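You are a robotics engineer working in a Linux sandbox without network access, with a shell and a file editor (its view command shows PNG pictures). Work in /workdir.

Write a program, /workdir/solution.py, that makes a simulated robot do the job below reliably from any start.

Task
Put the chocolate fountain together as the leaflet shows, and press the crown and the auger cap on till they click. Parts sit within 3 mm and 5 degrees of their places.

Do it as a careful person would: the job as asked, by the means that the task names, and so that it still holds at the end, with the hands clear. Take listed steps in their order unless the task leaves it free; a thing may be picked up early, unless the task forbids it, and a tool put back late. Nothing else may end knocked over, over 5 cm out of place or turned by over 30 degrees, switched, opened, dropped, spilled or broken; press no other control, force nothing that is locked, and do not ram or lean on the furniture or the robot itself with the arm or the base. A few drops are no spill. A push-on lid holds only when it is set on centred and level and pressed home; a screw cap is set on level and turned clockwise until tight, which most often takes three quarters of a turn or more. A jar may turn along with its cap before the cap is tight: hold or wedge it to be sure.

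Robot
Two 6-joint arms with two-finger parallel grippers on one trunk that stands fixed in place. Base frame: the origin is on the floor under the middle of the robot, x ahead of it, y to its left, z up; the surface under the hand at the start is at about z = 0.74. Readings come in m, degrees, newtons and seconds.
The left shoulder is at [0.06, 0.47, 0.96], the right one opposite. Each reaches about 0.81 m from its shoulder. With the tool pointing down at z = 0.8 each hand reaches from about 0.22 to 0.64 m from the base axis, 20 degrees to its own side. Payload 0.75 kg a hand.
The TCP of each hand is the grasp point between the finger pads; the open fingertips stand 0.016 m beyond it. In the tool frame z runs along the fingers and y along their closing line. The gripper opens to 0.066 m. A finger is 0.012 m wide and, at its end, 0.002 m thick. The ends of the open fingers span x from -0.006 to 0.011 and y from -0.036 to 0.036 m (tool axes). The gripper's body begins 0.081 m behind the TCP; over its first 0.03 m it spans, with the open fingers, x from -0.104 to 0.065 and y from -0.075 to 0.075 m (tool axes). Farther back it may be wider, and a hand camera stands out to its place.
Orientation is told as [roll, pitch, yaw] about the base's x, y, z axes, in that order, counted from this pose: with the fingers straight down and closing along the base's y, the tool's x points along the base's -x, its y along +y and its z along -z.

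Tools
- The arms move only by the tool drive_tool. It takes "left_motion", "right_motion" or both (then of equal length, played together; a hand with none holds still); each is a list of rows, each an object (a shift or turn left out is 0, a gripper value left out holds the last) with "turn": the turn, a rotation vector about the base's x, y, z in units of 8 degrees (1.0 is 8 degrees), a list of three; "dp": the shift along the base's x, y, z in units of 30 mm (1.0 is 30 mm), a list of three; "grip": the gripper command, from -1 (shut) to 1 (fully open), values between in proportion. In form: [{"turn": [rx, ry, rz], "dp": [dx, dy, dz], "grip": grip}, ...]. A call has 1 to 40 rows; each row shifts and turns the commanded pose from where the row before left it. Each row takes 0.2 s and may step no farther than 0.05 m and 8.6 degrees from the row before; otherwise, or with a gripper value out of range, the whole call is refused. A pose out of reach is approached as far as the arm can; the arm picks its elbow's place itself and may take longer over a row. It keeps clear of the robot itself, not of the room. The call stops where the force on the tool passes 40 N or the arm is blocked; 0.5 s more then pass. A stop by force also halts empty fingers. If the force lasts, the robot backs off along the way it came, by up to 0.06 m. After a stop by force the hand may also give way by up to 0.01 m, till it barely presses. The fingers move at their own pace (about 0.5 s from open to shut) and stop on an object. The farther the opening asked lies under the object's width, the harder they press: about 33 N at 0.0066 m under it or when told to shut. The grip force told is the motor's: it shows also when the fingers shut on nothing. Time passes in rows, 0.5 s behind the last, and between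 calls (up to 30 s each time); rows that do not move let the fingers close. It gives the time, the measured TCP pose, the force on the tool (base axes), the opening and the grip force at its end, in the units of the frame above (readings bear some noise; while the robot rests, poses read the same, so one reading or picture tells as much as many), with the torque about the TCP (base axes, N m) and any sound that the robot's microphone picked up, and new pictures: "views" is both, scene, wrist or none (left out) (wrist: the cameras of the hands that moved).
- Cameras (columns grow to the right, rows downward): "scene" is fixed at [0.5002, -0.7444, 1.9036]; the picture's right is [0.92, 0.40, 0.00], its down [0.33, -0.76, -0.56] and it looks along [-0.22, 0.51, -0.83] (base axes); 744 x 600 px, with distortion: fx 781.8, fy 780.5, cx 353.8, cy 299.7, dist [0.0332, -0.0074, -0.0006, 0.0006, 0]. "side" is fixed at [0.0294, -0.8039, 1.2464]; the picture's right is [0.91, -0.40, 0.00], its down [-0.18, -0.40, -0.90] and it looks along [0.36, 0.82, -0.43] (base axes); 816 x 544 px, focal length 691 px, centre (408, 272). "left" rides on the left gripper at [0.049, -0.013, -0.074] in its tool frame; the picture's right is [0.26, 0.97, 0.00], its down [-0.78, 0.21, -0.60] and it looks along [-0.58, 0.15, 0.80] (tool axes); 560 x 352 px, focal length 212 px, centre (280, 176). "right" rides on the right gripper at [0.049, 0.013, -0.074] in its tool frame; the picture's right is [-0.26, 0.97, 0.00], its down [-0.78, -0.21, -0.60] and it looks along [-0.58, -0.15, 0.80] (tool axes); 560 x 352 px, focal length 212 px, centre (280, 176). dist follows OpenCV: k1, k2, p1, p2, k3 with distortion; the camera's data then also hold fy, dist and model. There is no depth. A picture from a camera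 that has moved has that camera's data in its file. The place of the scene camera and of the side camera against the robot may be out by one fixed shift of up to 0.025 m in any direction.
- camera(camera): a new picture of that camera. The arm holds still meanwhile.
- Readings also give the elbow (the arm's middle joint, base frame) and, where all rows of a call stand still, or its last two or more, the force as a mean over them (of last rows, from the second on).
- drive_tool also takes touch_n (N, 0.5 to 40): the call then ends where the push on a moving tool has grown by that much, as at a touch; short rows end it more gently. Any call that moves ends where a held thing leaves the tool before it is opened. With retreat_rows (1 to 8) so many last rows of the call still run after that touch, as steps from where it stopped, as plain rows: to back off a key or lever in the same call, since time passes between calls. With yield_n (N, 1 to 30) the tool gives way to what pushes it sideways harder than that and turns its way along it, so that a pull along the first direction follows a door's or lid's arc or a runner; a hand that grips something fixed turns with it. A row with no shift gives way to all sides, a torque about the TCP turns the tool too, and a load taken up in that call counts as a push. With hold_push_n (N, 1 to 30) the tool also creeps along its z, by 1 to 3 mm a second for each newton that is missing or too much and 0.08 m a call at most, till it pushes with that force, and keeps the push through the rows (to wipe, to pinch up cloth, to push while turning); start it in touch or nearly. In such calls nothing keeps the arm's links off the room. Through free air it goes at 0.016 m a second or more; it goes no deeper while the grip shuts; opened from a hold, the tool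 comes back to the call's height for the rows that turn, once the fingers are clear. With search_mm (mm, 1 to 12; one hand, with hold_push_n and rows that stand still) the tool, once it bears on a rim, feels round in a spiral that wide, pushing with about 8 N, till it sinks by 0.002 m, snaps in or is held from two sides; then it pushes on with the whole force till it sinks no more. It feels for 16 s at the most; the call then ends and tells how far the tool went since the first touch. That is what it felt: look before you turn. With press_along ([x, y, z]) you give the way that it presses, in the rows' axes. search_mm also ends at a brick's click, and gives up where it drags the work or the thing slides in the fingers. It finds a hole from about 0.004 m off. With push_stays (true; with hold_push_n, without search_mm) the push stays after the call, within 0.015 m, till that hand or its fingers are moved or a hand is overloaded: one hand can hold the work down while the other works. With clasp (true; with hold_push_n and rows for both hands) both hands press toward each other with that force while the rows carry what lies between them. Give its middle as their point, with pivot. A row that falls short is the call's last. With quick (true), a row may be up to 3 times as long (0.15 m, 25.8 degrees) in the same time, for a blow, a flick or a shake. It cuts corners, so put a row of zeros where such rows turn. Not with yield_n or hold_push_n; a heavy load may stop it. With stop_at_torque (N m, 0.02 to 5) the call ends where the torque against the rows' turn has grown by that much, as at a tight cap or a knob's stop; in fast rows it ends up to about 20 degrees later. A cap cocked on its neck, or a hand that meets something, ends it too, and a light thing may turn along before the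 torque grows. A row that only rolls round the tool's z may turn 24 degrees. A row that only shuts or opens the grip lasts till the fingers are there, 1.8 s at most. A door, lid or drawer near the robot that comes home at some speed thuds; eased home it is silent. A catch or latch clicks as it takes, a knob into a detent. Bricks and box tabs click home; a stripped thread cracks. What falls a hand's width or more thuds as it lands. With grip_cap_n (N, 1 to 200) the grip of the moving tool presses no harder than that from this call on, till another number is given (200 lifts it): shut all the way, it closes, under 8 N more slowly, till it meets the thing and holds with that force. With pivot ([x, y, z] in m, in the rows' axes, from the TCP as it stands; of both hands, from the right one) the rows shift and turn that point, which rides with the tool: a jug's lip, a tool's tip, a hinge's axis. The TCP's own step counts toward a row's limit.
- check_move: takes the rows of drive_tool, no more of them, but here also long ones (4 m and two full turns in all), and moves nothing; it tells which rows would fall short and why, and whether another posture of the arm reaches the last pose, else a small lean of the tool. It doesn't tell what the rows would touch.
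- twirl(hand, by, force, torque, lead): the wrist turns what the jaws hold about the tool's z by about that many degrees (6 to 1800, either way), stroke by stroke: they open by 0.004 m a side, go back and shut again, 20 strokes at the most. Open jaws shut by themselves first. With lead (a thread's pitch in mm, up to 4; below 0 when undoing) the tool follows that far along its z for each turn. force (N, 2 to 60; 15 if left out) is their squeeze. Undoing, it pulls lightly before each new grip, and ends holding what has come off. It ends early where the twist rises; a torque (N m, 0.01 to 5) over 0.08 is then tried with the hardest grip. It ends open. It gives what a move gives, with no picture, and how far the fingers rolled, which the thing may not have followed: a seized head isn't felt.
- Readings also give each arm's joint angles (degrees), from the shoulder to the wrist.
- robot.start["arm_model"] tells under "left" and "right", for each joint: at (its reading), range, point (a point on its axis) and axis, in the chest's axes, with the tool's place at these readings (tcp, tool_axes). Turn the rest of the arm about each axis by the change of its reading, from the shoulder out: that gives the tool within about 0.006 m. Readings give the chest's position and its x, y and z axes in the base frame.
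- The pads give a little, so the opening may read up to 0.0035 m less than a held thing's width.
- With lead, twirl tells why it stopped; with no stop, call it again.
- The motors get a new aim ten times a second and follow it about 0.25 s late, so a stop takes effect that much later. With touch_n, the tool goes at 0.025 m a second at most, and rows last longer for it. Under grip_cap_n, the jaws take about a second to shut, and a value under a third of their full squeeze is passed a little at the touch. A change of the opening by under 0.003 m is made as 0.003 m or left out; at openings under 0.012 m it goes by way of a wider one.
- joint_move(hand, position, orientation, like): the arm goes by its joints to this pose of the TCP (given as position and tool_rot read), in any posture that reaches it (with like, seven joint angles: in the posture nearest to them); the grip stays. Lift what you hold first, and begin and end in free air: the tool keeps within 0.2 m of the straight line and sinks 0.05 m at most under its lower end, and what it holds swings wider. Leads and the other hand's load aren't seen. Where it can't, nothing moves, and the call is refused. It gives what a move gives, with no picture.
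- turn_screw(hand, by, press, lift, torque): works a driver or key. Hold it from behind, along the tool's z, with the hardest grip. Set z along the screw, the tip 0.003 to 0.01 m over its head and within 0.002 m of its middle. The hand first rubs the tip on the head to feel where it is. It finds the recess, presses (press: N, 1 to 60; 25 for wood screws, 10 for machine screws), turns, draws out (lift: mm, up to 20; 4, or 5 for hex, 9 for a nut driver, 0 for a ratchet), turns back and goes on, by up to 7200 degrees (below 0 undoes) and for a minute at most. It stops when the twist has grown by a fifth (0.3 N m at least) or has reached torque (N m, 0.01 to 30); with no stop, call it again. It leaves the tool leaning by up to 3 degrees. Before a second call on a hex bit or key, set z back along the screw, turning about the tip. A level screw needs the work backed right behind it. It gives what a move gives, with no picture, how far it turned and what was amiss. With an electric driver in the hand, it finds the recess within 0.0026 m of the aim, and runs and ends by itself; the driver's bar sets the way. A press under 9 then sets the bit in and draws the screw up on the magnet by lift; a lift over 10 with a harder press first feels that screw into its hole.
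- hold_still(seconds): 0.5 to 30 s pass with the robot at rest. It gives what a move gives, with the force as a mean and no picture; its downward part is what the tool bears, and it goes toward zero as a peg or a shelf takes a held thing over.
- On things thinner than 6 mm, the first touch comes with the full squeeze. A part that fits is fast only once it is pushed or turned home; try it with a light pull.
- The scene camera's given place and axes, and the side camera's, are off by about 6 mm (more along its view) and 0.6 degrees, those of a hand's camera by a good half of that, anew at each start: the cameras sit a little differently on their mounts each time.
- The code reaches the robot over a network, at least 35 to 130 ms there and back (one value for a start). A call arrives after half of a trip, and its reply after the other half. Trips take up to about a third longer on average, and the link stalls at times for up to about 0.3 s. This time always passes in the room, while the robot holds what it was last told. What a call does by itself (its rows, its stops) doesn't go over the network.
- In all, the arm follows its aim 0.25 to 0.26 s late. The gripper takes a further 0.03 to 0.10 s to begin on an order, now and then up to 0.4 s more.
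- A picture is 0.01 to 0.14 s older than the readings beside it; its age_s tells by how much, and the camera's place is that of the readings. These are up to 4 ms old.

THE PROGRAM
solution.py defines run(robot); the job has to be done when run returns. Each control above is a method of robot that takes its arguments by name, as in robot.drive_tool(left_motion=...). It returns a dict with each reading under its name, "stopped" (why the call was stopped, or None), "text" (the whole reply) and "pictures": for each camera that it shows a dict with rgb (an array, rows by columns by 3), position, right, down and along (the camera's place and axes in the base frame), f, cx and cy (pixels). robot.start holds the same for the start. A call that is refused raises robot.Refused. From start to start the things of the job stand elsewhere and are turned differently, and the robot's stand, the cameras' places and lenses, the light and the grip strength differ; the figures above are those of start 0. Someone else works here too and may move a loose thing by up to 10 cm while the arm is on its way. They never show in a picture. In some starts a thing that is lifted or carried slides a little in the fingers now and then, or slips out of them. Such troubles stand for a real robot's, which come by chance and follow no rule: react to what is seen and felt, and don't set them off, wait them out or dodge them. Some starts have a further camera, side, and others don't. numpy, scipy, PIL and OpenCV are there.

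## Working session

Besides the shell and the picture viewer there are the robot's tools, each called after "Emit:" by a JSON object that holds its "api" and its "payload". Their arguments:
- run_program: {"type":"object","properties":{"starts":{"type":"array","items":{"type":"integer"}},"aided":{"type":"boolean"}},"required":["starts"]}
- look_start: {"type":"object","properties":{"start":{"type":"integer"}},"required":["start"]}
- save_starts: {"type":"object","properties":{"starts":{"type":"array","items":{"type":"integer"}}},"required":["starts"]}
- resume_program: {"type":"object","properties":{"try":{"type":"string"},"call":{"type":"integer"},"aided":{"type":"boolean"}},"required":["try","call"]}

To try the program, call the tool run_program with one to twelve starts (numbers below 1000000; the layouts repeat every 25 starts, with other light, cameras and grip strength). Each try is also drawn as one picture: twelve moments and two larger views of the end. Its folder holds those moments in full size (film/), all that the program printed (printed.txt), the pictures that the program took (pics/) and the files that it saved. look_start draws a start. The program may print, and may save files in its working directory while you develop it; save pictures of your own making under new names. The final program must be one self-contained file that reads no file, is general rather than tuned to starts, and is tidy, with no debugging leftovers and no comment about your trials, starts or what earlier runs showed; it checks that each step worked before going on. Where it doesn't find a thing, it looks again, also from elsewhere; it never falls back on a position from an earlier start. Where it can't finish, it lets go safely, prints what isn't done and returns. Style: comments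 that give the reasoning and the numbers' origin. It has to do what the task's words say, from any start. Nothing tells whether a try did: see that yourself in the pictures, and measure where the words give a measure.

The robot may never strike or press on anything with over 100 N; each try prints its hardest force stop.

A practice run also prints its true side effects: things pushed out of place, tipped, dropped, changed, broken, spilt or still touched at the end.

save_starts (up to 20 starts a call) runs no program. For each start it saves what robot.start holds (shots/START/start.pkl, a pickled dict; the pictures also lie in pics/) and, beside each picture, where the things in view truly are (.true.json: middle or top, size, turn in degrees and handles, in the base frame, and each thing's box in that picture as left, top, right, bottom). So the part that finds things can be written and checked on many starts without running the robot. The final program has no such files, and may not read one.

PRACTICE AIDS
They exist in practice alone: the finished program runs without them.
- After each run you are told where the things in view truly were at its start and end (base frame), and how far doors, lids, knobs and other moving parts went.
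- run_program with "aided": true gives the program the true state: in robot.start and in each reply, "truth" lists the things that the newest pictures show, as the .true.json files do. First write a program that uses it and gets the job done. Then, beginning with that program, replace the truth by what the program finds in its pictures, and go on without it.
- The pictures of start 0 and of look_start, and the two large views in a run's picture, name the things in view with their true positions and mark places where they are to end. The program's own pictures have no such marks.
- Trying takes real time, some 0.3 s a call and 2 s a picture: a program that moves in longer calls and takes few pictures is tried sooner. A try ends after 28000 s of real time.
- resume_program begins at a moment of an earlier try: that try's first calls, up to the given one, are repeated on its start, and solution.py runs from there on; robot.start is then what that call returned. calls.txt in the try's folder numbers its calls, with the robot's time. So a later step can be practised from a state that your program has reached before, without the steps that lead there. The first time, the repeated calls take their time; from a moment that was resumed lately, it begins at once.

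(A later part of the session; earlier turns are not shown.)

```bash
cd /workdir && cat src/h_job.py
```

```text
# ---------------------------------------------------------------------------
# The job
# ---------------------------------------------------------------------------

# Stops from which a hand looks over its half of the table: bearing, distance from the shoulder, tilt.
FIRST_LOOK = [(12, 0.22, 0), (45, 0.24, 0), (64, 0.36, 5), (60, 0.47, 0), (58, 0.42, 30), (38, 0.33, 22), (12, 0.3, 15)]
SECOND_LOOK = [(-12, 0.25, 10), (18, 0.37, 0), (40, 0.43, 0), (50, 0.5, 15), (78, 0.45, 5), (70, 0.31, 15)]
PARKED = 15, 0.22, 1.07   # bearing, distance and height at which a hand is out of the other one's way
# Where the idle hand may watch from: its tilt, and its distance from the fountain's axis along the fingers.
WATCH_POINTS = [(50, 0.135), (42, 0.15), (50, 0.165), (35, 0.17), (42, 0.19), (28, 0.19), (28, 0.23), (18, 0.25)]


def loosen(held, shift, turn):
    """Allow a held part to have slid and pivoted between the pads by about this much."""
    lever = np.eye(6)
    lever[:3, 3:] = np.cross(np.eye(3), held.t - PAD).T
    cov = lever @ np.diag(np.r_[shift, shift / 2, shift, [turn] * 3] ** 2) @ lever.T
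    if isinstance(held.shape, Screw):
        cov[3:, 3:] += 0.2 ** 2 * np.outer(held.R[:, 2], held.R[:, 2])
    held.expect(cov)


def leant(attitude):
    """The attitude rolled so that what was upright in the hand leans 17 degrees to the left, or as far as it can."""
    return attitude - [0, np.arcsin(min(0.7, np.sin(17 * DEG) / np.sin(attitude[0]))), 0]


class Job:
    """One hand fetches and fits a part while the other one watches from the side."""

    def __init__(self, robot):
        self.rig, self.room = Rig(robot), Room()
        self.arms = self.rig.arms
        self.arm, self.grasp, self.held = self.arms[0], None, None   # the working arm, and the part in its hand
        self.base_seen, self.done = False, 0

    def idle(self):
        return self.arms[self.arms.index(self.arm) - 1]

    # --- getting about

    def travel(self, arm, place, attitude, point=TCP, opening=None):
        """Take a point of the tool to a place, high enough to pass over everything."""
        load, width = self.held if arm is self.arm else None, opening or arm.opening()
        path, clearance = self.room.route(arm, arm.meant(point), (place, attitude), point, width, load)
        if clearance < LEAST:
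            raise Trouble(f"the {arm.name} hand has no free way")
        arm.attitude = attitude
        arm.follow(path, opening)

    def park(self, arm):
        if np.linalg.norm(arm.meant()[0] - arm.around(*PARKED)) > 0.02:
            self.travel(arm, arm.around(*PARKED), LEVEL, opening=None if self.held and arm is self.arm else WIDEST)

    def withdraw(self, arm):
        """From wherever a hand has ended, take it up into free air and begin anew there."""
        loaded = self.held is not None and arm is self.arm
        if not loaded and arm.where()[2] < 1.05 and self.base_seen:
            arm.grip(min(WIDEST, arm.opening() + 18 * MM))
        point = self.held.t if loaded else TCP
        arm.shift(max(0, 1.025 + 0.035 * (not loaded) - arm.where(point)[2]) * UP)
        R, t = arm.pose()
        attitude = self.level() if loaded else np.r_[min(np.arccos(-R[2, 2]), 0.7), 0, 0]
        away = (t - arm.shoulder)[:2]
        reach = np.clip(np.linalg.norm(away), *(np.array([0.22, 0.4]) + HAND * np.sin(attitude[0])))
        arm.swing(np.r_[arm.shoulder[:2] + reach * unit(away), max(t[2], 1.08)], attitude)

    # --- looking

    def survey(self):
        """Look over the table with the empty hands for the base and the loose parts; if need be, twice."""
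        names = [step.name for step in STEPS[len(self.room.mounted):]]
        z = 1.04 + 0.03 * (len(self.room.mounted) > 1)   # over the leaflets, and over the auger once that stands
        views = []
        for arm in self.arms:   # the offsets change with the posture
            arm.recalibrate(arm.survey_offset)
        for stops in (FIRST_LOOK, SECOND_LOOK):
            for arm in self.arms:
                arm.move(arm.around(*PARKED), LEVEL, opening=WIDEST)
                for bearing, away, tilt in stops:
                    arm.move(arm.around(bearing, away, z), np.array([tilt * DEG, 0, 0]))
                    views.append(arm.look())
                arm.move(arm.around(*PARKED), LEVEL)
            if self.locate(views, names, thorough=stops is SECOND_LOOK):
                break

    def locate(self, views, names, thorough):
        """Find the base, the named parts and the arms' offsets in the views.  Gives whether all parts are clear."""
        room, before = self.room, self.room.base.t
        self.rig.doubt = Rig.FIRST_DOUBT / (9 if self.base_seen else 1)
        if not find_base(views, room.base, room.mounted, *(([before], 0.02) if self.base_seen else ([], 0.12))):
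            room.base.t = before
            if thorough:
                raise Trouble("the base is not to be seen")
            return False
        # The parts that are found at first bring the views into line, so that all can be found.
        for least, everywhere, reaches in ((0.35, False, (6, 5, 4, 3, 2)), (0.42, thorough, (3, 2, 1.5))):
            parts = find_parts(views, names, room.fountain(), least, everywhere)
            for body in parts:
                on_table(body)
            fit = Calibration(views, room.base, room.fountain() + parts, [], reaches, FAR_VIEWS)
        fit.accept()
        for arm in self.arms:
            arm.survey_offset = arm.offset
        clear = [body for body in parts if body.merit > CLEAR]
        room.widen(clear)
        # What isn't clear now stays where it was last seen; a doubtful match isn't followed in among the other things.
        others, room.loose = room.loose + [body for body in parts if room.bounds(body.t[None]) > 0], list(clear)
        for body in others:
            if room.count(body.name) < names.count(body.name) and all(apart(body, b) > 0 for b in room.loose):
                room.loose.append(body)
        room.widen(room.loose)
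        room.bare, self.base_seen = Chart(views, *WORK_AREA).bare(0.025), True
        return len(clear) + sum(map(room.on_fountain, room.loose)) == len(names)

    def watch(self, step, point=None):
        """Bring the idle hand to where it sees the step's guide, clear of everything and of the working hand.

        That one may have a `point` of its tool to take down the guide.
        """
        arm, room, attitude, path = self.idle(), self.room, self.arm.attitude, [self.arm.goal]
        if point is not None:
            path = self.arm.line(*((self.on_axis(step, z), attitude) for z in (step.over + 40, step.seat)), point)[0]
            if step.guide == 2:
                path.append(backward(self.arm.shoulder, self.on_axis(step, step.mouth), leant(attitude), point)[0])
        working = cKDTree(np.vstack(sweep(self.arm, path, WIDEST, self.held)))
        best = ENOUGH, None, None
        for tilt, away in WATCH_POINTS:
            attitude = np.array([tilt * DEG, 0, 0])
            q, within = backward(arm.shoulder, self.on_axis(step, max(step.seat, step.mouth - 50)), attitude, away * UP)
            if within and best[0] < 20 * MM and not straight([q]):
                gap = min(room.clearance(arm, [q], WIDEST),
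                          working.query(np.vstack(sweep(arm, [q], WIDEST)))[0].min() - 10 * MM)
                best = max(best, (gap, q, attitude), key=lambda option: option[0])
        if best[1] is not None:
            place = forward(arm.shoulder, best[1])[1]
            if np.linalg.norm(arm.meant()[0] - place) > 0.015:
                self.travel(arm, place, best[2], opening=WIDEST)

    def look_both(self):
        """A picture from each hand, the working one first."""
        views = [self.arm.look(), self.idle().look()]
        views[0].fingers = views[1].fingers = views[0].fingers + views[1].fingers
        return views

    def observe(self, views, more=()):
        """Fit the fountain, these further bodies and the arms' offsets to close pictures."""
        for view in views:
            # The offsets change with the posture and the load, those of the wrist most.
            moved = min(1, np.linalg.norm(view.read - view.arm.seen_at) / 0.5) + 0.05
            joints = 6 * self.arms.index(view.arm) + np.arange(6)
            self.rig.doubt[joints, joints] += moved * np.radians([0.06, 0.1, 0.1, 0.25, 0.25, 0.25]) ** 2
            view.arm.seen_at = view.read
        self.rig.doubt[[12, 13], [12, 13]] += (0.2 * MM) ** 2
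        fountain = self.room.fountain()
        for reaches in ((8, 6, 4, 3, 2, 1.5), (14, 11, 8, 6, 4, 3, 2, 1.5)):
            fit = Calibration(views, self.room.base, fountain + list(more), self.room.loose, reaches, NEAR_VIEWS)
            lost = [view for view in views if fit.missed(fountain, view)]
            if not lost:
                break
            for view in lost:   # the play in a nearly straight wrist can roll a picture by two degrees
                rolls = 6 * self.arms.index(view.arm) + np.array([3, 5])
                self.rig.doubt[rolls, rolls] += (1.5 * DEG) ** 2
        if fit.support(fountain)[1] < 0.25:
            raise Trouble("the fountain is not where it was")
        fit.accept()
        return fit

    def still_held(self):
        """Whether the opening says that the part is still between the fingers."""
        return self.arm.opening() > (HOLDS[self.held.name].width - 8) * MM

    def see_held(self, view, shift, turn):
        """Find the part in its hand's picture, for it may have slid or pivoted.  Gives the share of its edges seen."""
        held, others = self.held, self.room.fountain()
        if not self.still_held():
            raise Trouble(f"the {held.name} is gone from the hand")

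        def fitted(*reaches):
            fit = Fit([view], [held], others, (*reaches, 6, 4, 3, 2, 1.5))
            return fit.merit(), fit.support()[1], held.R, held.t

        held.parent, R, t = view.tool, held.R, held.t
        loosen(held, shift, turn)
        best = first = fitted(8)
        # A long part may slide far down without leaving the fingers, and most of its outline stays the same.
        is_long = held.shape.height > 0.1
        if first[1] < 0.45 or is_long:
            for angle in np.arange(-32, 33, 8) * DEG if first[1] < 0.45 else [0]:
                for drop in np.arange(0, 61 if is_long else 1, 12) * MM:
                    held.R = rot_y(angle) @ R
                    held.t = PAD + rot_y(angle) @ (t - PAD) - drop * held.R[:, 2]
                    axes = view.tool.R
                    shifts = lattice((axes[:, 0], 12 * MM, MM), (axes[:, 2], 12 * MM, MM))
                    held.t = held.t + best_shift([view], held, others, shifts, blur=2.0)[0] @ axes
                    loosen(held, 2 * MM, 4 * DEG)
                    best = max(best, fitted(), key=lambda tried: tried[0])
            held.R, held.t = (best if best[0] > first[0] + 8 else first)[2:]
            loosen(held, 2 * MM, 2 * DEG)
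        return best[1]

    def measure(self, shift=0.7 * MM, turn=0.7 * DEG):
        """Find out how the held part stands to the fountain."""
        views = self.look_both()
        self.see_held(views[0], shift, turn)
        self.observe(views, [self.held])

    # --- taking a part and letting go of it

    def fetch(self, step):
        """Take the step's part; first make room if the hand can't get at it."""
        if not self.room.count(step.name):
            raise Trouble(f"the {step.name} is not to be seen")
        grasp = grasp_for(self.room, self.arms, step)
        if gap_of(grasp) < ENOUGH:
            move = way_out(self.room, self.arms, step, max(LEAST, gap_of(grasp) + 2 * MM))
            if move:
                self.pick(move[0])
                self.set_down(move[1])
                grasp = grasp_for(self.room, self.arms, step)
        if grasp is None:
            raise Trouble(f"no hand can get at the {step.name}")
        self.pick(grasp)

    def pick(self, grasp):
        """Close in on a part, grip and lift it, and check by the opening and a picture that it is held."""
        arm, body, room = grasp.arm, grasp.body, self.room
        self.arm, opening = arm, open_for(body.name)
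        self.park(self.idle())
        self.travel(arm, grasp.hover(), grasp.attitude, PAD, opening)
        # From close by the part is found again, as this hand sees it and in case it has been moved.
        if find_again(arm.look(), body, [other for other in room.bodies() if other is not body]) < 0.35:
            room.loose.remove(body)
            raise Trouble(f"the {body.name} is not where it was")
        back = (grasp.hover() - grasp.place()) / 3
        arm.settle(grasp.place() + back / 2, grasp.attitude, PAD, 2 * MM, back=back)
        arm.move(grasp.place(), point=PAD, step=0.004, free=False)   # the fingertips may meet the table
        arm.grip(0)
        room.loose.remove(body)
        # The pads give by up to 3.5 mm.
        if not -6 < arm.opening() / MM - HOLDS[body.name].width < 3:
            raise Trouble(f"the fingers didn't close well on the {body.name}")
        R, t = arm.pose()
        self.grasp, self.held = grasp, Frame(R.T @ body.R, R.T @ (body.t - t), shape=body.shape)
        self.held.name = body.name
        self.held.t[1] -= (self.held.t + grasp.height * self.held.R[:, 2])[1]   # the fingers centre it
        arm.move(arm.meant(PAD)[0] + 0.04 * UP, point=PAD, step=0.012)
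        if self.see_held(arm.look(), 2 * MM, 3 * DEG) < 0.3:
            arm.move(grasp.place(), point=PAD, step=0.008, free=False)
            self.release()
            raise Trouble(f"what the fingers took doesn't look like the {body.name}")

    def release(self):
        """Let go and back off along the fingers.  Gives the part's frame as it was left."""
        R, t = self.arm.pose()
        body = Frame(R @ self.held.R, t + R @ self.held.t, shape=self.held.shape)
        body.name, self.held = self.held.name, None
        self.arm.grip(open_for(body.name))
        self.arm.shift(-HOVER * R[:, 2])
        return body

    def set_down(self, grasp):
        """Stand the held part on the table; a low one that the hand can't hold upright there is left to tip flat."""
        arm, held, (tilt, _, yaw) = self.arm, self.held, grasp.attitude

        def attitude():
            return np.clip(self.level(), -0.4, [tilt + 8 * DEG, 0.4, 0]) + [0, 0, yaw]

        spot = grasp.body.t + held.shape.radius * np.sin(self.level()[0] - attitude()[0]) * UP
        self.travel(arm, spot + 0.03 * UP, attitude(), held.t)
        self.see_held(arm.look(), 2 * MM, 2 * DEG)
        arm.settle(spot + 5 * MM * UP, attitude(), held.t, 2 * MM, back=0.015 * UP)
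        arm.move(spot - MM * UP, point=held.t, step=0.003, free=False)
        body = self.release()
        self.room.loose.append(standing(body.name, np.r_[body.t[:2], self.room.base.t[2]]))

    def put_back(self):
        """Stand the held part where it came from, or else on a free spot."""
        room, held = self.room, self.held
        body = standing(held.name, np.r_[self.grasp.body.t[:2], room.base.t[2]])
        spots = [body.t] * (not room.on_fountain(self.grasp.body)) + free_spots(room, body)
        height = max(8 * MM, (PAD - held.t) @ held.R[:, 2])
        for tilt, body.t in product(np.linspace(self.level()[0], 0, 4), spots):
            grasp = best_grasp(room, [body], [(self.arm, height, tilt, 0)])
            if grasp:
                return self.set_down(grasp)
        raise Trouble(f"there is no place to put the {held.name} down")

    # --- fitting a part

    def on_axis(self, step, z):
        """The place on the axis of the step's guide at this height (mm)."""
        guide = self.room.base if step.guide is None else self.room.mounted[step.guide]
        R, t = guide.world()
        return t + R[:, 2] * (self.room.base.t[2] + z * MM - t[2])

    def foot(self):
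        """The height of the held part's foot over the table, in mm."""
        return (self.arm.where(self.held.t)[2] - self.room.base.t[2]) / MM

    def level(self):
        """The hand's attitude at which the held part is upright."""
        return np.array(upright(self.held.R[:, 2]))

    def centre(self, step, z, aside, above=3 * MM):
        """Bring the held part upright and onto the axis at this height."""
        self.arm.settle(self.on_axis(step, z), self.level(), self.held.t, aside, above)

    def thread(self, step):
        """Carry the part over its guide and get it on."""
        if lowering(self.room, self.arm, step, self.level(), self.held.t)[3] <= 0:
            raise Trouble(f"the {step.name} sits too far askew in the hand")
        self.travel(self.arm, self.on_axis(step, step.over + 12), self.level(), self.held.t)
        self.watch(step, self.held.t)
        self.measure(2 * MM, 2 * DEG)
        if step.over > step.mouth:
            self.centre(step, step.over + 5, 2 * MM)
        # Each move ends about a millimetre off, and the bores have no more play than that.  So the
        # part is tried a little (mm) beyond the axis, short of it and to either side, until it slips on.
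        for beyond, left in ((0, 0), (0, 0), (1, 0), (-1, 0), (0, 0.8), (0, -0.8), (2, 0), (-2, 0)):
            self.centre(step, step.mouth + 6, 2.5 * MM)   # out of touch, for the guide gives way to a touch
            self.measure()
            (self.hook if step.guide == 2 else self.dip)(step, beyond, left)
            if self.foot() < step.mouth - 2.5:
                return
        raise Trouble(f"the {step.name} doesn't go on")

    def near_mouth(self, step, beyond, left, over):
        """The place so many mm from the mouth of the step's guide, as seen from the working arm."""
        outward = unit((self.room.base.t - self.arm.shoulder) * [1, 1, 0])
        return self.on_axis(step, step.mouth + over) + (beyond * outward + left * np.cross(UP, outward)) * MM

    def dip(self, step, beyond, left):
        """Lower the part a little; if it lands on the guide's end, the soft arm presses with no more than 3 N."""
        self.arm.settle(self.near_mouth(step, beyond, left, 4), self.level(), self.held.t, 0.7 * MM)
        self.arm.move(self.near_mouth(step, beyond, left, -7), point=self.held.t, step=0.004, free=False)

    def hook(self, step, beyond, left):
        """Put a ring onto the tower, on which it has only 0.4 mm of play.

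        The ring leans to the left and dips its low side past the tower's edge.
        Moved to the right, it takes the tower's top along in its hollow, as
        the tower stands loosely.  Set upright then, it is bound to be centred.
        """
        level = self.level()
        leaning = leant(level)
        # At a quarter of the height that the lean gives its high side, the ring reaches round without resting on top.
        over = SHAPES["tower"].rz[4, 0] / MM * np.sin(level[0]) * np.sin(level[1] - leaning[1]) / 4
        self.arm.settle(self.near_mouth(step, beyond, left + 4, over), leaning, self.held.t, 1.5 * MM, 0.9 * MM)
        for aside, z, share in ((-4.5, over + 0.5, 1), (-3.5, -3.5, 0.2), (0, -7, 0)):
            self.arm.move(self.near_mouth(step, beyond, left + aside, z), level + share * (leaning - level),
                          self.held.t, step=0.003, free=False)

    def lower(self, step):
        """Let the part down to its seat in short stages; where it sticks, centre it anew."""
        stalls = 0
        while self.foot() > step.seat + 1.5 and stalls < 4:
            before = self.foot()
            goal = max(before - 12, step.seat - 5)
            self.arm.move(self.on_axis(step, goal), self.level(), self.held.t, 0.007, free=False)
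            if self.foot() < step.seat + 1.5:
                break
            if before - self.foot() > 0.4 * (before - goal):
                self.arm.learn()
                continue
            stalls += 1
            self.measure()
            if self.foot() < step.seat + 2.5:
                break
            if stalls < 4:
                self.centre(step, self.foot() + 3, 0.7 * MM, 2 * MM)
        if self.foot() > max(step.mouth - 8, step.seat + 2.5):
            raise Trouble(f"the {step.name} sticks at the top")

    def find_on_guide(self, step, body, views):
        """Put a part that has left the hand where the views show it.  Gives the share of its edges seen."""
        fountain, tried = self.room.fountain(), []
        level = rot_z(np.arctan2(body.R[1, 0] - body.R[0, 1], body.R[0, 0] + body.R[1, 1]))
        left_at = max(step.seat, (body.t[2] - self.room.base.t[2]) / MM)
        # Mostly it is on its seat or has stuck on the way down.  If it fell, it may hang aslant on the
        # guide's end, or lie on the bowl's floor.  Each pose: height, axes, and how far aside to search.
        sliding = [(z, level, 2) for z in np.arange(step.seat, left_at + 8, 10)]
        leans = [lean for lean in across(48 * DEG, 12 * DEG) if np.linalg.norm(lean) < 51 * DEG]
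        fallen = [(z, rot(lean) @ level, 14) for z in {step.mouth, max(step.seat, step.mouth - 12)} for lean in leans]
        fallen += [(66, level, 56)] * (step.name == "bearing")
        for poses, grain, reaches in ((sliding, MM, (3, 2, 1.5)), (fallen, 2 * MM, (4, 4, 3, 2, 1.5))):
            for z, body.R, aside in poses:
                body.t = self.on_axis(step, z)
                shifts = across(aside * MM, grain) + lattice((UP, 6 * MM, grain))[:, None]
                align(views, body, fountain, shifts.reshape(-1, 3))
                leeway(body, grain, 3 * MM, 3 * DEG * grain / MM)
                fit = Fit(views, [body], fountain, reaches)
                tried.append((fit.merit(), fit.support()[1], body.R, body.t))
            _, share, body.R, body.t = max(tried, key=lambda t: t[0])
            if share > 0.52:
                break
        return share

    def inspect(self, step, body):
        """Look for a part that is in no hand.  On its seat it counts as mounted, elsewhere on the fountain as loose."""
        room, views = self.room, self.look_both()
        if self.find_on_guide(step, body, views) < 0.4:
            return
        body.parent, body.t = room.base, body.t - room.base.t
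        leeway(body, MM, 3 * MM, 3 * DEG)
        self.observe(views, [body])
        if body.t[2] > (step.seat + 3.5) * MM or np.hypot(*body.t[:2]) > 4 * MM or body.R[2, 2] < np.cos(8 * DEG):
            room.take_off(body)
        else:   # on its seat it is upright and centred but for its play
            body.R, body.t = rot_z(np.arctan2(body.R[1, 0], body.R[0, 0])), step.seat * MM * UP
            leeway(body, 0.3 * MM, 0.3 * MM, 0.15 * DEG)
            room.mounted.append(body)

    def search_fountain(self, step):
        """Look from both sides for a part that has got lost on the way, for it may have fallen onto the fountain."""
        for self.arm in self.arms:
            self.watch(step)
        self.observe(self.look_both())
        self.inspect(step, standing(step.name, self.on_axis(step, step.mouth)))

    def press(self, step):
        """Press the topmost part home with the nearer arm's empty hand; in a grip it would slide before it clicked."""
        how = PRESSES[step.name]
        arm = min(self.arms, key=lambda arm: np.linalg.norm(arm.shoulder - self.room.base.t))
        if arm is not self.arm:
            self.park(self.arm)
            self.arm = arm
        top, over = step.seat + how.height, self.on_axis(step, step.over + 28)
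        # The more upright the fingers, the less the wrist gives.
        attitudes = np.radians([[tilt, 0, 0] for tilt in how.tilts])
        attitude = max(attitudes, key=lambda attitude: backward(arm.shoulder, over + 0.01 * UP, attitude, how.point)[1])
        self.travel(arm, over, attitude, how.point, how.opening * MM)
        self.watch(step, how.point)
        self.observe(self.look_both())
        arm.settle(self.on_axis(step, top + 4), attitude, how.point, MM)
        arm.move(self.on_axis(step, top - 4), point=how.point, step=0.004, free=False)
        arm.push(how.point, 42)
        arm.move(over, point=how.point, step=0.012)
        if not self.rig.clicked:
            if step.name == "cap":   # once it has missed its catch, it clicks only when put on anew
                self.room.take_off(self.room.mounted.pop())
            raise Trouble(f"the {step.name} doesn't click")

    # --- the whole job

    def advance(self):
        """Do what is left of the next step."""
        step = STEPS[self.done]
        needed = sum(later.name == step.name for later in STEPS[len(self.room.mounted):])
        if self.grasp and self.room.count(step.name) < needed:
            self.search_fountain(step)
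        if len(self.room.mounted) == self.done:
            self.fetch(step)
            self.thread(step)
            self.lower(step)
            self.inspect(step, self.release())
        if len(self.room.mounted) == self.done:
            raise Trouble(f"the {step.name} is not on its seat")
        self.grasp = None
        if step.name in PRESSES and not self.rig.clicked:
            self.press(step)
        self.done, self.rig.clicked = self.done + 1, False

    def recover(self):
        """Get the hands clear and empty."""
        if self.held and not self.still_held():
            self.release()
        for arm in (self.idle(), self.arm):
            self.withdraw(arm)
        if self.held:
            self.put_back()
            self.park(self.arm)

    def work(self):
        """Do the steps in turn.  After any trouble, begin the step anew with a look over the table."""
        troubles = 0
        while self.done < len(STEPS) and troubles < 8:
            try:
                if troubles or not self.base_seen:
                    self.recover()
                    self.survey()
                self.advance()
                troubles = 0
            except Trouble as trouble:
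                print(f"Step {self.done + 1}: {trouble}.")
                troubles += 1
        if self.done < len(STEPS):
            with suppress(Trouble):
                self.recover()
            print("Not done: " + ", ".join(step.name for step in STEPS[self.done:]) + ".")
        for arm in self.arms:
            with suppress(Trouble):
                self.park(arm)


def run(robot):
    Job(robot).work()
```

```bash
cd /workdir && cat src/d_arm.py
```

```text
# ---------------------------------------------------------------------------
# The arms
# ---------------------------------------------------------------------------

# Lengths and joint ranges as in robot.start["arm_model"]; the ranges less a margin.
SHOULDER = np.array([0.06, 0.47, 0.96])
UPPER_ARM, FOREARM, HAND = np.array([0.06, 0.0, 0.30]), 0.30, 0.1998
LOWEST = np.radians([-170, -98, 6, -170, -100, -170])
HIGHEST = np.radians([170, 66, 174, 170, 121, 170])
FINGERS_DOWN = np.diag([-1.0, 1.0, -1.0])
WIDEST = 0.066
TCP = np.zeros(3)
PAD = np.array([4.3, 0, 11]) * MM   # the middle of the fingers' ends, which can close 5 mm over the table
TIP = np.array([9, 0, 16]) * MM     # their lowest corner when the hand is tilted
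FLANK = np.array([11.5, 0, 5]) * MM   # on their underside, which is level at a tilt of 80 degrees
LEVEL = np.zeros(3)                 # the attitude with the fingers straight down


class Trouble(Exception):
    """A step has not worked; the message says what was seen or felt."""


class Refusal(Trouble):
    """The robot has refused a call, and nothing has moved."""


def forward(shoulder, q):
    """Axes and place of the tool at these joint angles, and its Jacobian."""
    upper = rot_z(q[0]) @ rot_y(q[1])
    fore = upper @ rot_y(q[2] - np.pi / 2)
    wrist_axes = fore @ rot_x(q[3]) @ rot_y(q[4])
    elbow = shoulder + upper @ UPPER_ARM
    wrist = elbow + fore[:, 0] * FOREARM
    tcp = wrist + wrist_axes[:, 0] * HAND
    axes = np.array([UP, upper[:, 1], upper[:, 1], fore[:, 0], wrist_axes[:, 1], wrist_axes[:, 0]])
    levers = tcp - np.array([shoulder, shoulder, elbow, wrist, wrist, wrist])
    return wrist_axes @ rot_x(q[5]) @ rot_y(np.pi / 2), tcp, np.vstack([np.cross(axes, levers).T, axes.T])


def backward(shoulder, target, attitude, point=TCP):
    """Joint angles that bring a point of the tool to the target, and whether they are well within reach.

    The attitude is (tilt, roll, yaw): the fingers point `tilt` above straight
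    down and `yaw` to the left of straight away from the shoulder.  Without
    yaw the forearm stays unrolled, so the wrist can straighten without a flip.
    """
    tilt, roll, yaw = attitude
    axes = rot_y(-tilt) @ FINGERS_DOWN @ rot_z(roll)
    x, y, _ = target - shoulder
    aside = (axes @ point)[1] / np.hypot(x, y)
    axes = rot_z(np.arctan2(y, x) - np.arcsin(np.clip(aside, -1, 1)) + yaw) @ axes
    x, y, up = target - axes @ (point + HAND * UP) - shoulder
    out, a, b = np.hypot(x, y), np.linalg.norm(UPPER_ARM), FOREARM
    span = np.clip(np.hypot(out, up), 0.05, a + b - 2 * MM)
    upper = np.arctan2(up, out) + np.arccos((a * a + span * span - b * b) / (2 * a * span))
    fore = np.arctan2(up, out) - np.arccos((b * b + span * span - a * a) / (2 * b * span))
    lean = np.pi / 2 - upper - np.arctan2(UPPER_ARM[0], UPPER_ARM[2])
    q = np.array([np.arctan2(y, x), lean, np.pi / 2 - fore - lean, 0, np.pi / 2 + fore - tilt, roll])
    if yaw:
        W = rot_y(fore) @ rot_z(-q[0]) @ axes @ rot_y(-np.pi / 2)
        q[3:] = np.arctan2(W[1, 0], -W[2, 0]), np.arccos(W[0, 0]), np.arctan2(W[0, 1], W[0, 2])
    in_front = (target - shoulder)[:2] @ [x, y] > 0 and out > 0.13
    return q, bool(in_front and span < a + b - 12 * MM and (q > LOWEST).all() and (q < HIGHEST).all())


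def straight(path, within=7 * DEG):
    """Whether the wrist is nearly straight somewhere on a path of joint angles.

    There the least turn of the tool takes a wide roll of the forearm, and rows of poses can't be followed.
    """
    bends = np.array(path)[:, 4]
    return bends.min() < within and bends.max() > -within


def upright(axis):
    """The attitude at which this direction of the tool points up."""
    # With the fingers nearly straight down, rolling hardly moves the direction.
    roll = np.arctan2(axis[1], -axis[0]) if axis[0] < -0.15 else 0.0
    turned = rot_z(roll) @ axis
    return np.arctan2(-turned[0], -turned[2]), roll, 0.0


class Lag:
    """How far each joint comes to rest from its aim: it sags, and friction holds it back.

    Both grow with the weight that the joint bears.  The first guess (degrees)
    is a mean of step responses; a Kalman filter follows the arm at hand.
    """

    SCATTER = np.radians([0.06, 0.1, 0.1, 0.2, 0.2, 0.2])   # of where one and the same move ends

    def __init__(self):
        self.terms = np.radians([[0, 0, 0.13, 0], [0.1, 1.22, 0.27, 0.6], [0.03, 0.33, 0.4, 0],
                                 [0, 0, 0.15, 0], [0.12, 0.3, 0.23, 0], [0, 0, 0.1, 0]])
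        self.cov = np.tile(np.eye(4) * (0.08 * DEG) ** 2, (6, 1, 1))

    @staticmethod
    def factors(q, way):
        upper, fore, hand = np.sin(q[1] + 0.2), np.sin(q[1] + q[2]), np.sin(q[1] + q[2] + q[4])
        load = np.array([0, 0.8 * upper + 0.45 * fore + 0.1 * hand, fore + 0.25 * hand, 0, hand, 0])
        return np.c_[np.ones(6), load, -way, -way * abs(load)]

    def expected(self, q, way):
        return (self.factors(q, way) * self.terms).sum(1)

    def learn(self, q, way, lag, joints, travel):
        """Take in the lag of some joints; the farther the arm has come, the less its past counts."""
        factors, miss = self.factors(q, way), np.clip(lag - self.expected(q, way), -0.8 * DEG, 0.8 * DEG)
        wander = self.SCATTER * (0.45 + min(1, travel / (20 * DEG)))
        for j in range(6):
            self.cov[j] += np.diag(np.r_[wander[j], [0.01 * DEG] * 3] ** 2)
            if joints[j]:
                gain = self.cov[j] @ factors[j] / (factors[j] @ self.cov[j] @ factors[j] + self.SCATTER[j] ** 2)
                self.terms[j] += gain * miss[j]
                self.cov[j] -= np.outer(gain, factors[j] @ self.cov[j])


class Rig:
    """The robot, its newest readings, and whether it has heard a click."""

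    # `doubt` is the covariance of both arms' joint offsets and of the base's place.
    # The wrists' offsets make up most of the 2 to 6 degrees that the hands are out.
    FIRST_DOUBT = np.diag(np.r_[np.radians([0.6, 0.6, 0.6, 1.5, 1.5, 2.5] * 2), 10 * MM, 10 * MM, MM] ** 2)

    def __init__(self, robot):
        self.robot, self.reading, self.clicked = robot, dict(robot.start), False
        self.arms = [Arm(self, name) for name in SIDE]
        self.doubt = self.FIRST_DOUBT.copy()

    def call(self, tool, **arguments):
        try:
            reply = getattr(self.robot, tool)(**arguments)
        except self.robot.Refused as refusal:
            raise Refusal(f"the robot refused a call ({refusal})") from None
        self.reading.update(reply)
        self.clicked |= any(word in str(reply.get("heard")) for word in ("snap", "click"))
        return reply


class Arm:
    """One arm.  All its poses and joint angles are true ones: the readings plus the calibrated offsets."""

    # A fine move begins this far from its end, 12 mm above it, so that friction holds
    # every joint back from the same side each time.
    RUN_UP = np.radians([0.4, -0.8, -0.6, -0.8, 0.7, 0])
    # Turning back by less than a third of a joint's friction isn't worth the jolt.
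    LEAST_REVERSAL = np.radians([0.05, 0.28, 0.13, 0.05, 0.08, 0.05])
    SOFTNESS = np.radians([0.3, 0.3, 0.17, 0.5, 0.52, 0.5])   # per N m, from pressing on the table

    def __init__(self, rig, name):
        self.rig, self.name, side = rig, name, SIDE[name]
        self.shoulder = SHOULDER * [1, -side, 1]
        self.mirror = np.array([side, 1, 1, side, 1, side])
        self.offset = self.survey_offset = np.zeros(6)
        self.lag, self.way = Lag(), np.zeros(6)   # way: the sense in which each joint last turned
        self.run = np.zeros(6)                    # and how far it has turned in that sense
        self.goal = self.joints()                 # where the last move was meant to end
        self.aim = self.joints()                  # the commanded joint angles, as the robot counts them
        self.attitude, self.seen_at = LEVEL, self.joints()
        self.mount = self.find_mount()

    def find_mount(self):
        """Where the camera sits on the hand: the fingers' outlines in the first picture tell."""
        side = SIDE[self.name]
        along, right = unit(np.array([-0.577, -side * 0.153, 0.802])), np.array([-side * 0.256, 0.967, 0])
        right = unit(right - along * (right @ along))
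        mount = Frame(np.c_[right, np.cross(along, right), along], [0.0485, side * 0.013, -0.0743],
                      spread=[3.5 * MM] * 3 + [0.25 * DEG] * 3)
        view = View(self.rig.reading["pictures"][self.name], mount)
        lines = FINGER_LINES + [0, self.opening() / 2 / MM, 0]
        tips = Frame(shape=Block(FINGER_BLADE, np.vstack([lines, lines * [1, -1, 1]])))
        tried = []
        for back in np.arange(-15, 16, 3) * MM:   # the mount is off by about 3.5 mm each way, at times by far more
            mount.R, mount.t = mount.R0, mount.t0 + back * UP
            mount.t = mount.t - best_shift([view], tips, [], across(15 * MM, MM), blur=2.0)[0]
            tried.append((Fit([view], [tips]).support()[0], mount.R, mount.t))
        return max(tried, key=lambda t: t[0])[1:]

    def around(self, bearing, away, z):
        """The place this far from the shoulder, so many degrees from straight ahead towards the other arm."""
        bearing *= DEG * SIDE[self.name]
        return np.r_[self.shoulder[:2] + away * np.array([np.cos(bearing), np.sin(bearing)]), z]

    def recalibrate(self, offset):
        """Take over new offsets.  The aim stays, so it now stands for another goal."""
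        self.goal, self.offset = self.goal + offset - self.offset, offset

    def opening(self):
        return self.rig.reading[self.name + "_grip_width"]

    def joints(self):
        """The joint angles; the position reading is finer than theirs and sharpens them."""
        q = np.radians(np.delete(self.rig.reading[self.name + "_joint angles"], 2)) * self.mirror
        _, tcp, J = forward(self.shoulder, q)
        return q + np.linalg.pinv(J[:3]) @ (self.rig.reading[self.name + "_position"] - tcp) + self.offset

    def pose(self):
        return forward(self.shoulder, self.joints())[:2]

    def where(self, point=TCP):
        R, t = self.pose()
        return t + R @ point

    def meant(self, point=TCP):
        """Where the last move was meant to leave a point of the tool, and in what attitude."""
        R, t, _ = forward(self.shoulder, self.goal)
        return t + R @ point, self.attitude

    def order(self, tool, **arguments):
        """Make a call that moves this arm; if it ends early, go on from where the arm is."""
        reply = self.rig.call(tool, **arguments)
        why = reply.get("stopped") or ("out of reach" in reply["text"] and "out of reach")
        if why:
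            self.goal, self.way = self.joints(), np.zeros(6)
            self.aim = self.goal - self.offset
            raise Trouble(f"the {self.name} arm was stopped ({why})")

    def jump(self, aim):
        """Aim at these joint angles by a move of the joints; after this the robot's aim is known exactly."""
        R, t, _ = forward(self.shoulder, aim)
        self.order("joint_move", hand=self.name, position=t.tolist(),
                   orientation=Rotation.from_matrix(R @ FINGERS_DOWN).as_euler("xyz", degrees=True).tolist(),
                   like=np.insert(np.degrees(aim * self.mirror), 2, 0).tolist())
        self.aim = aim

    def swing(self, place, attitude):
        """Go by the joints through free air, from whatever posture the arm is in."""
        start, end = self.joints(), backward(self.shoulder, place, attitude)[0]
        for self.goal in np.linspace(start, end, 2 + int(abs(end - start).max() / (40 * DEG)))[1:]:
            self.jump(self.goal - self.offset)
        self.attitude, self.way = attitude, np.zeros(6)

    def send(self, rows):
        for first in range(0, len(rows), 40):
            self.order("drive_tool", **{self.name + "_motion": rows[first:first + 40]})

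    def drive(self, aims, opening=None):
        """Take the aim through these joint angles."""
        rows = [] if opening is None else [{"grip": float(np.clip(2 * opening / WIDEST - 1, -1, 1))}]
        for aim in aims:
            if straight([self.aim, aim]):
                self.send(rows)
                rows = []
                with suppress(Refusal):   # close to the work the robot may take rows only
                    self.jump(aim)
                    continue
            (R, t, _), (next_R, next_t, _) = forward(self.shoulder, self.aim), forward(self.shoulder, aim)
            shift, turn = (next_t - t) / 0.03, rotvec(next_R @ R.T) / (8 * DEG)
            parts = 1 + int(max(np.linalg.norm(shift) / 1.4, np.linalg.norm(turn)))   # within a row's limits
            rows += [{"dp": (shift / parts).tolist(), "turn": (turn / parts).tolist()} for _ in range(parts)]
            self.aim = aim
        self.send(rows)

    def follow(self, path, opening=None, free=True):
        """Take the joints along a path, aiming ahead of it by what they are going to lag.

        `free` says that the path ends in free air, so that its end shows the lag.
        """
        start, aim, aims = self.goal, self.aim, []
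        for q in path:
            change, way = abs(q - self.goal), np.sign(q - self.goal)
            moves = change > np.where(way == self.way, 0.02 * DEG, self.LEAST_REVERSAL)
            self.run = np.where(moves, np.where(way == self.way, self.run, 0) + change, self.run)
            self.way, self.goal = np.where(moves, way, self.way), np.where(moves, q, self.goal)
            aim = np.where(moves, q - self.offset - self.lag.expected(q, self.way), aim)
            aims.append(aim)
        self.drive(aims, opening)
        if np.linalg.norm(self.where() - self.meant()[0]) > 0.04:
            self.goal = self.joints()
            raise Trouble(f"the {self.name} arm didn't get to where it was sent")
        if free and abs(self.joints() - self.goal).max() > 7 * DEG:   # the robot has chosen another posture
            self.jump(self.aim)
        elif free:
            self.learn(abs(self.goal - start).max())

    def learn(self, travel=0.0):
        """Note how far those joints lag that have just made a steady move."""
        self.lag.learn(self.goal, self.way, self.joints() - self.offset - self.aim, self.run > 0.35 * DEG, travel)
        self.run = np.zeros(6)

    def line(self, start, end, point=TCP, step=0.025):
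        """Joint angles from one (place, attitude) round the shoulder to another, and whether the arm can follow."""
        ends = []
        for place, attitude in (start, end):
            x, y, _ = place - self.shoulder
            ends.append(np.r_[np.arctan2(y, x), np.hypot(x, y), place[2], attitude])
        change = ends[1] - ends[0]
        length = np.linalg.norm(change[:3] * [max(ends[0][1], ends[1][1]), 1, 1])
        turn = np.hypot(change[3], abs(change[[0, 4, 5]]).sum())
        path, good = [], True
        for share in np.linspace(0, 1, 2 + int(max(length / step, turn / (4.5 * DEG)))):
            bearing, away, z, *attitude = ends[0] + share * change
            place = np.r_[self.shoulder[:2] + away * np.array([np.cos(bearing), np.sin(bearing)]), z]
            q, within = backward(self.shoulder, place, attitude, point)
            good = good and within and (not path or abs(q - path[-1]).max() < 14 * DEG)
            path.append(q)
        return path[1:], good

    def move(self, target, attitude=None, point=TCP, step=0.025, **options):
        """Take a point of the tool to the target, by `step` in each fifth of a second."""
        start = self.meant(point)
        self.attitude = self.attitude if attitude is None else attitude
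        self.follow(self.line(start, (target, self.attitude), point, step)[0], **options)

    def shift(self, by):
        """Move the tool in a straight line without turning it, as far as the arm reaches."""
        q, path = self.goal, []
        R, t, _ = forward(self.shoulder, q)
        for share in np.linspace(0, 1, 2 + int(np.linalg.norm(by) / 0.012))[1:]:
            for _ in range(4):
                now_R, now_t, J = forward(self.shoulder, q)
                miss = np.r_[t + share * by - now_t, rotvec(R @ now_R.T)]
                q = np.clip(q + J.T @ np.linalg.solve(J @ J.T + 0.04 ** 2 * np.eye(6), miss), LOWEST, HIGHEST)
            path.append(q)
        self.follow(path)

    def settle(self, target, attitude, point, aside, above=2 * MM, back=None):
        """Come down onto the target, again and again till the readings put the point this near to it.

        Where there is no room for the usual run-up, it begins straight `back` from the target.
        """
        path = self.line(self.meant(point), (target, attitude), point, 0.012)[0]
        self.attitude, end = attitude, path[-1]
        run_up = self.RUN_UP if back is None else backward(self.shoulder, target + back, attitude, point)[0] - end
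        for _ in range(5):
            landing = [end + share * run_up for share in (1, 0.7, 0.45, 0.2, 0)]
            self.follow([q + run_up for q in path] + landing)
            path, miss = [end], target - self.where(point)
            if np.hypot(miss[0], miss[1]) < aside and abs(miss[2]) < above:
                break

    def push(self, point, most):
        """Press straight down with a point of the tool that is in touch, ever harder till a click; then ease off.

        Each joint is aimed past its angle by what it yields under its share of
        the force.  Were they just aimed lower, the hand would shove sideways
        and tip the work.  The shoulder leads; the others are held where they are.
        """
        touch, rest = self.joints(), self.aim
        R, _, J = forward(self.shoulder, touch)
        yields = -self.SOFTNESS * (J[2] + np.cross(J[3:].T, R @ point)[:, 2])
        correction = np.zeros(6)
        with suppress(Trouble):   # at 40 N the robot stops and eases off by itself
            for force in np.arange(3, most + 1, 3):
                self.drive([rest + force * yields + correction])
                if self.rig.clicked:
                    break
                # Near a straight wrist the forearm's roll wanders without moving the point, and is left alone.
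                correction -= 0.7 * (self.joints() - touch) * [1, 0, 1, np.sin(touch[4]) ** 2, 1, 0]
            self.drive(np.linspace(self.aim, rest, 5)[1:])

    def grip(self, opening):
        self.drive([self.aim] * 2, opening)

    def look(self):
        """A picture from the hand."""
        picture = self.rig.call("camera", camera=self.name)["pictures"][self.name]
        tool = Frame(*self.pose())
        view = View(picture, Frame(*self.mount, parent=tool))
        view.arm, view.tool, view.fingers = self, tool, fingers(tool, self.opening())
        view.read = self.joints() - self.offset
        return view
```

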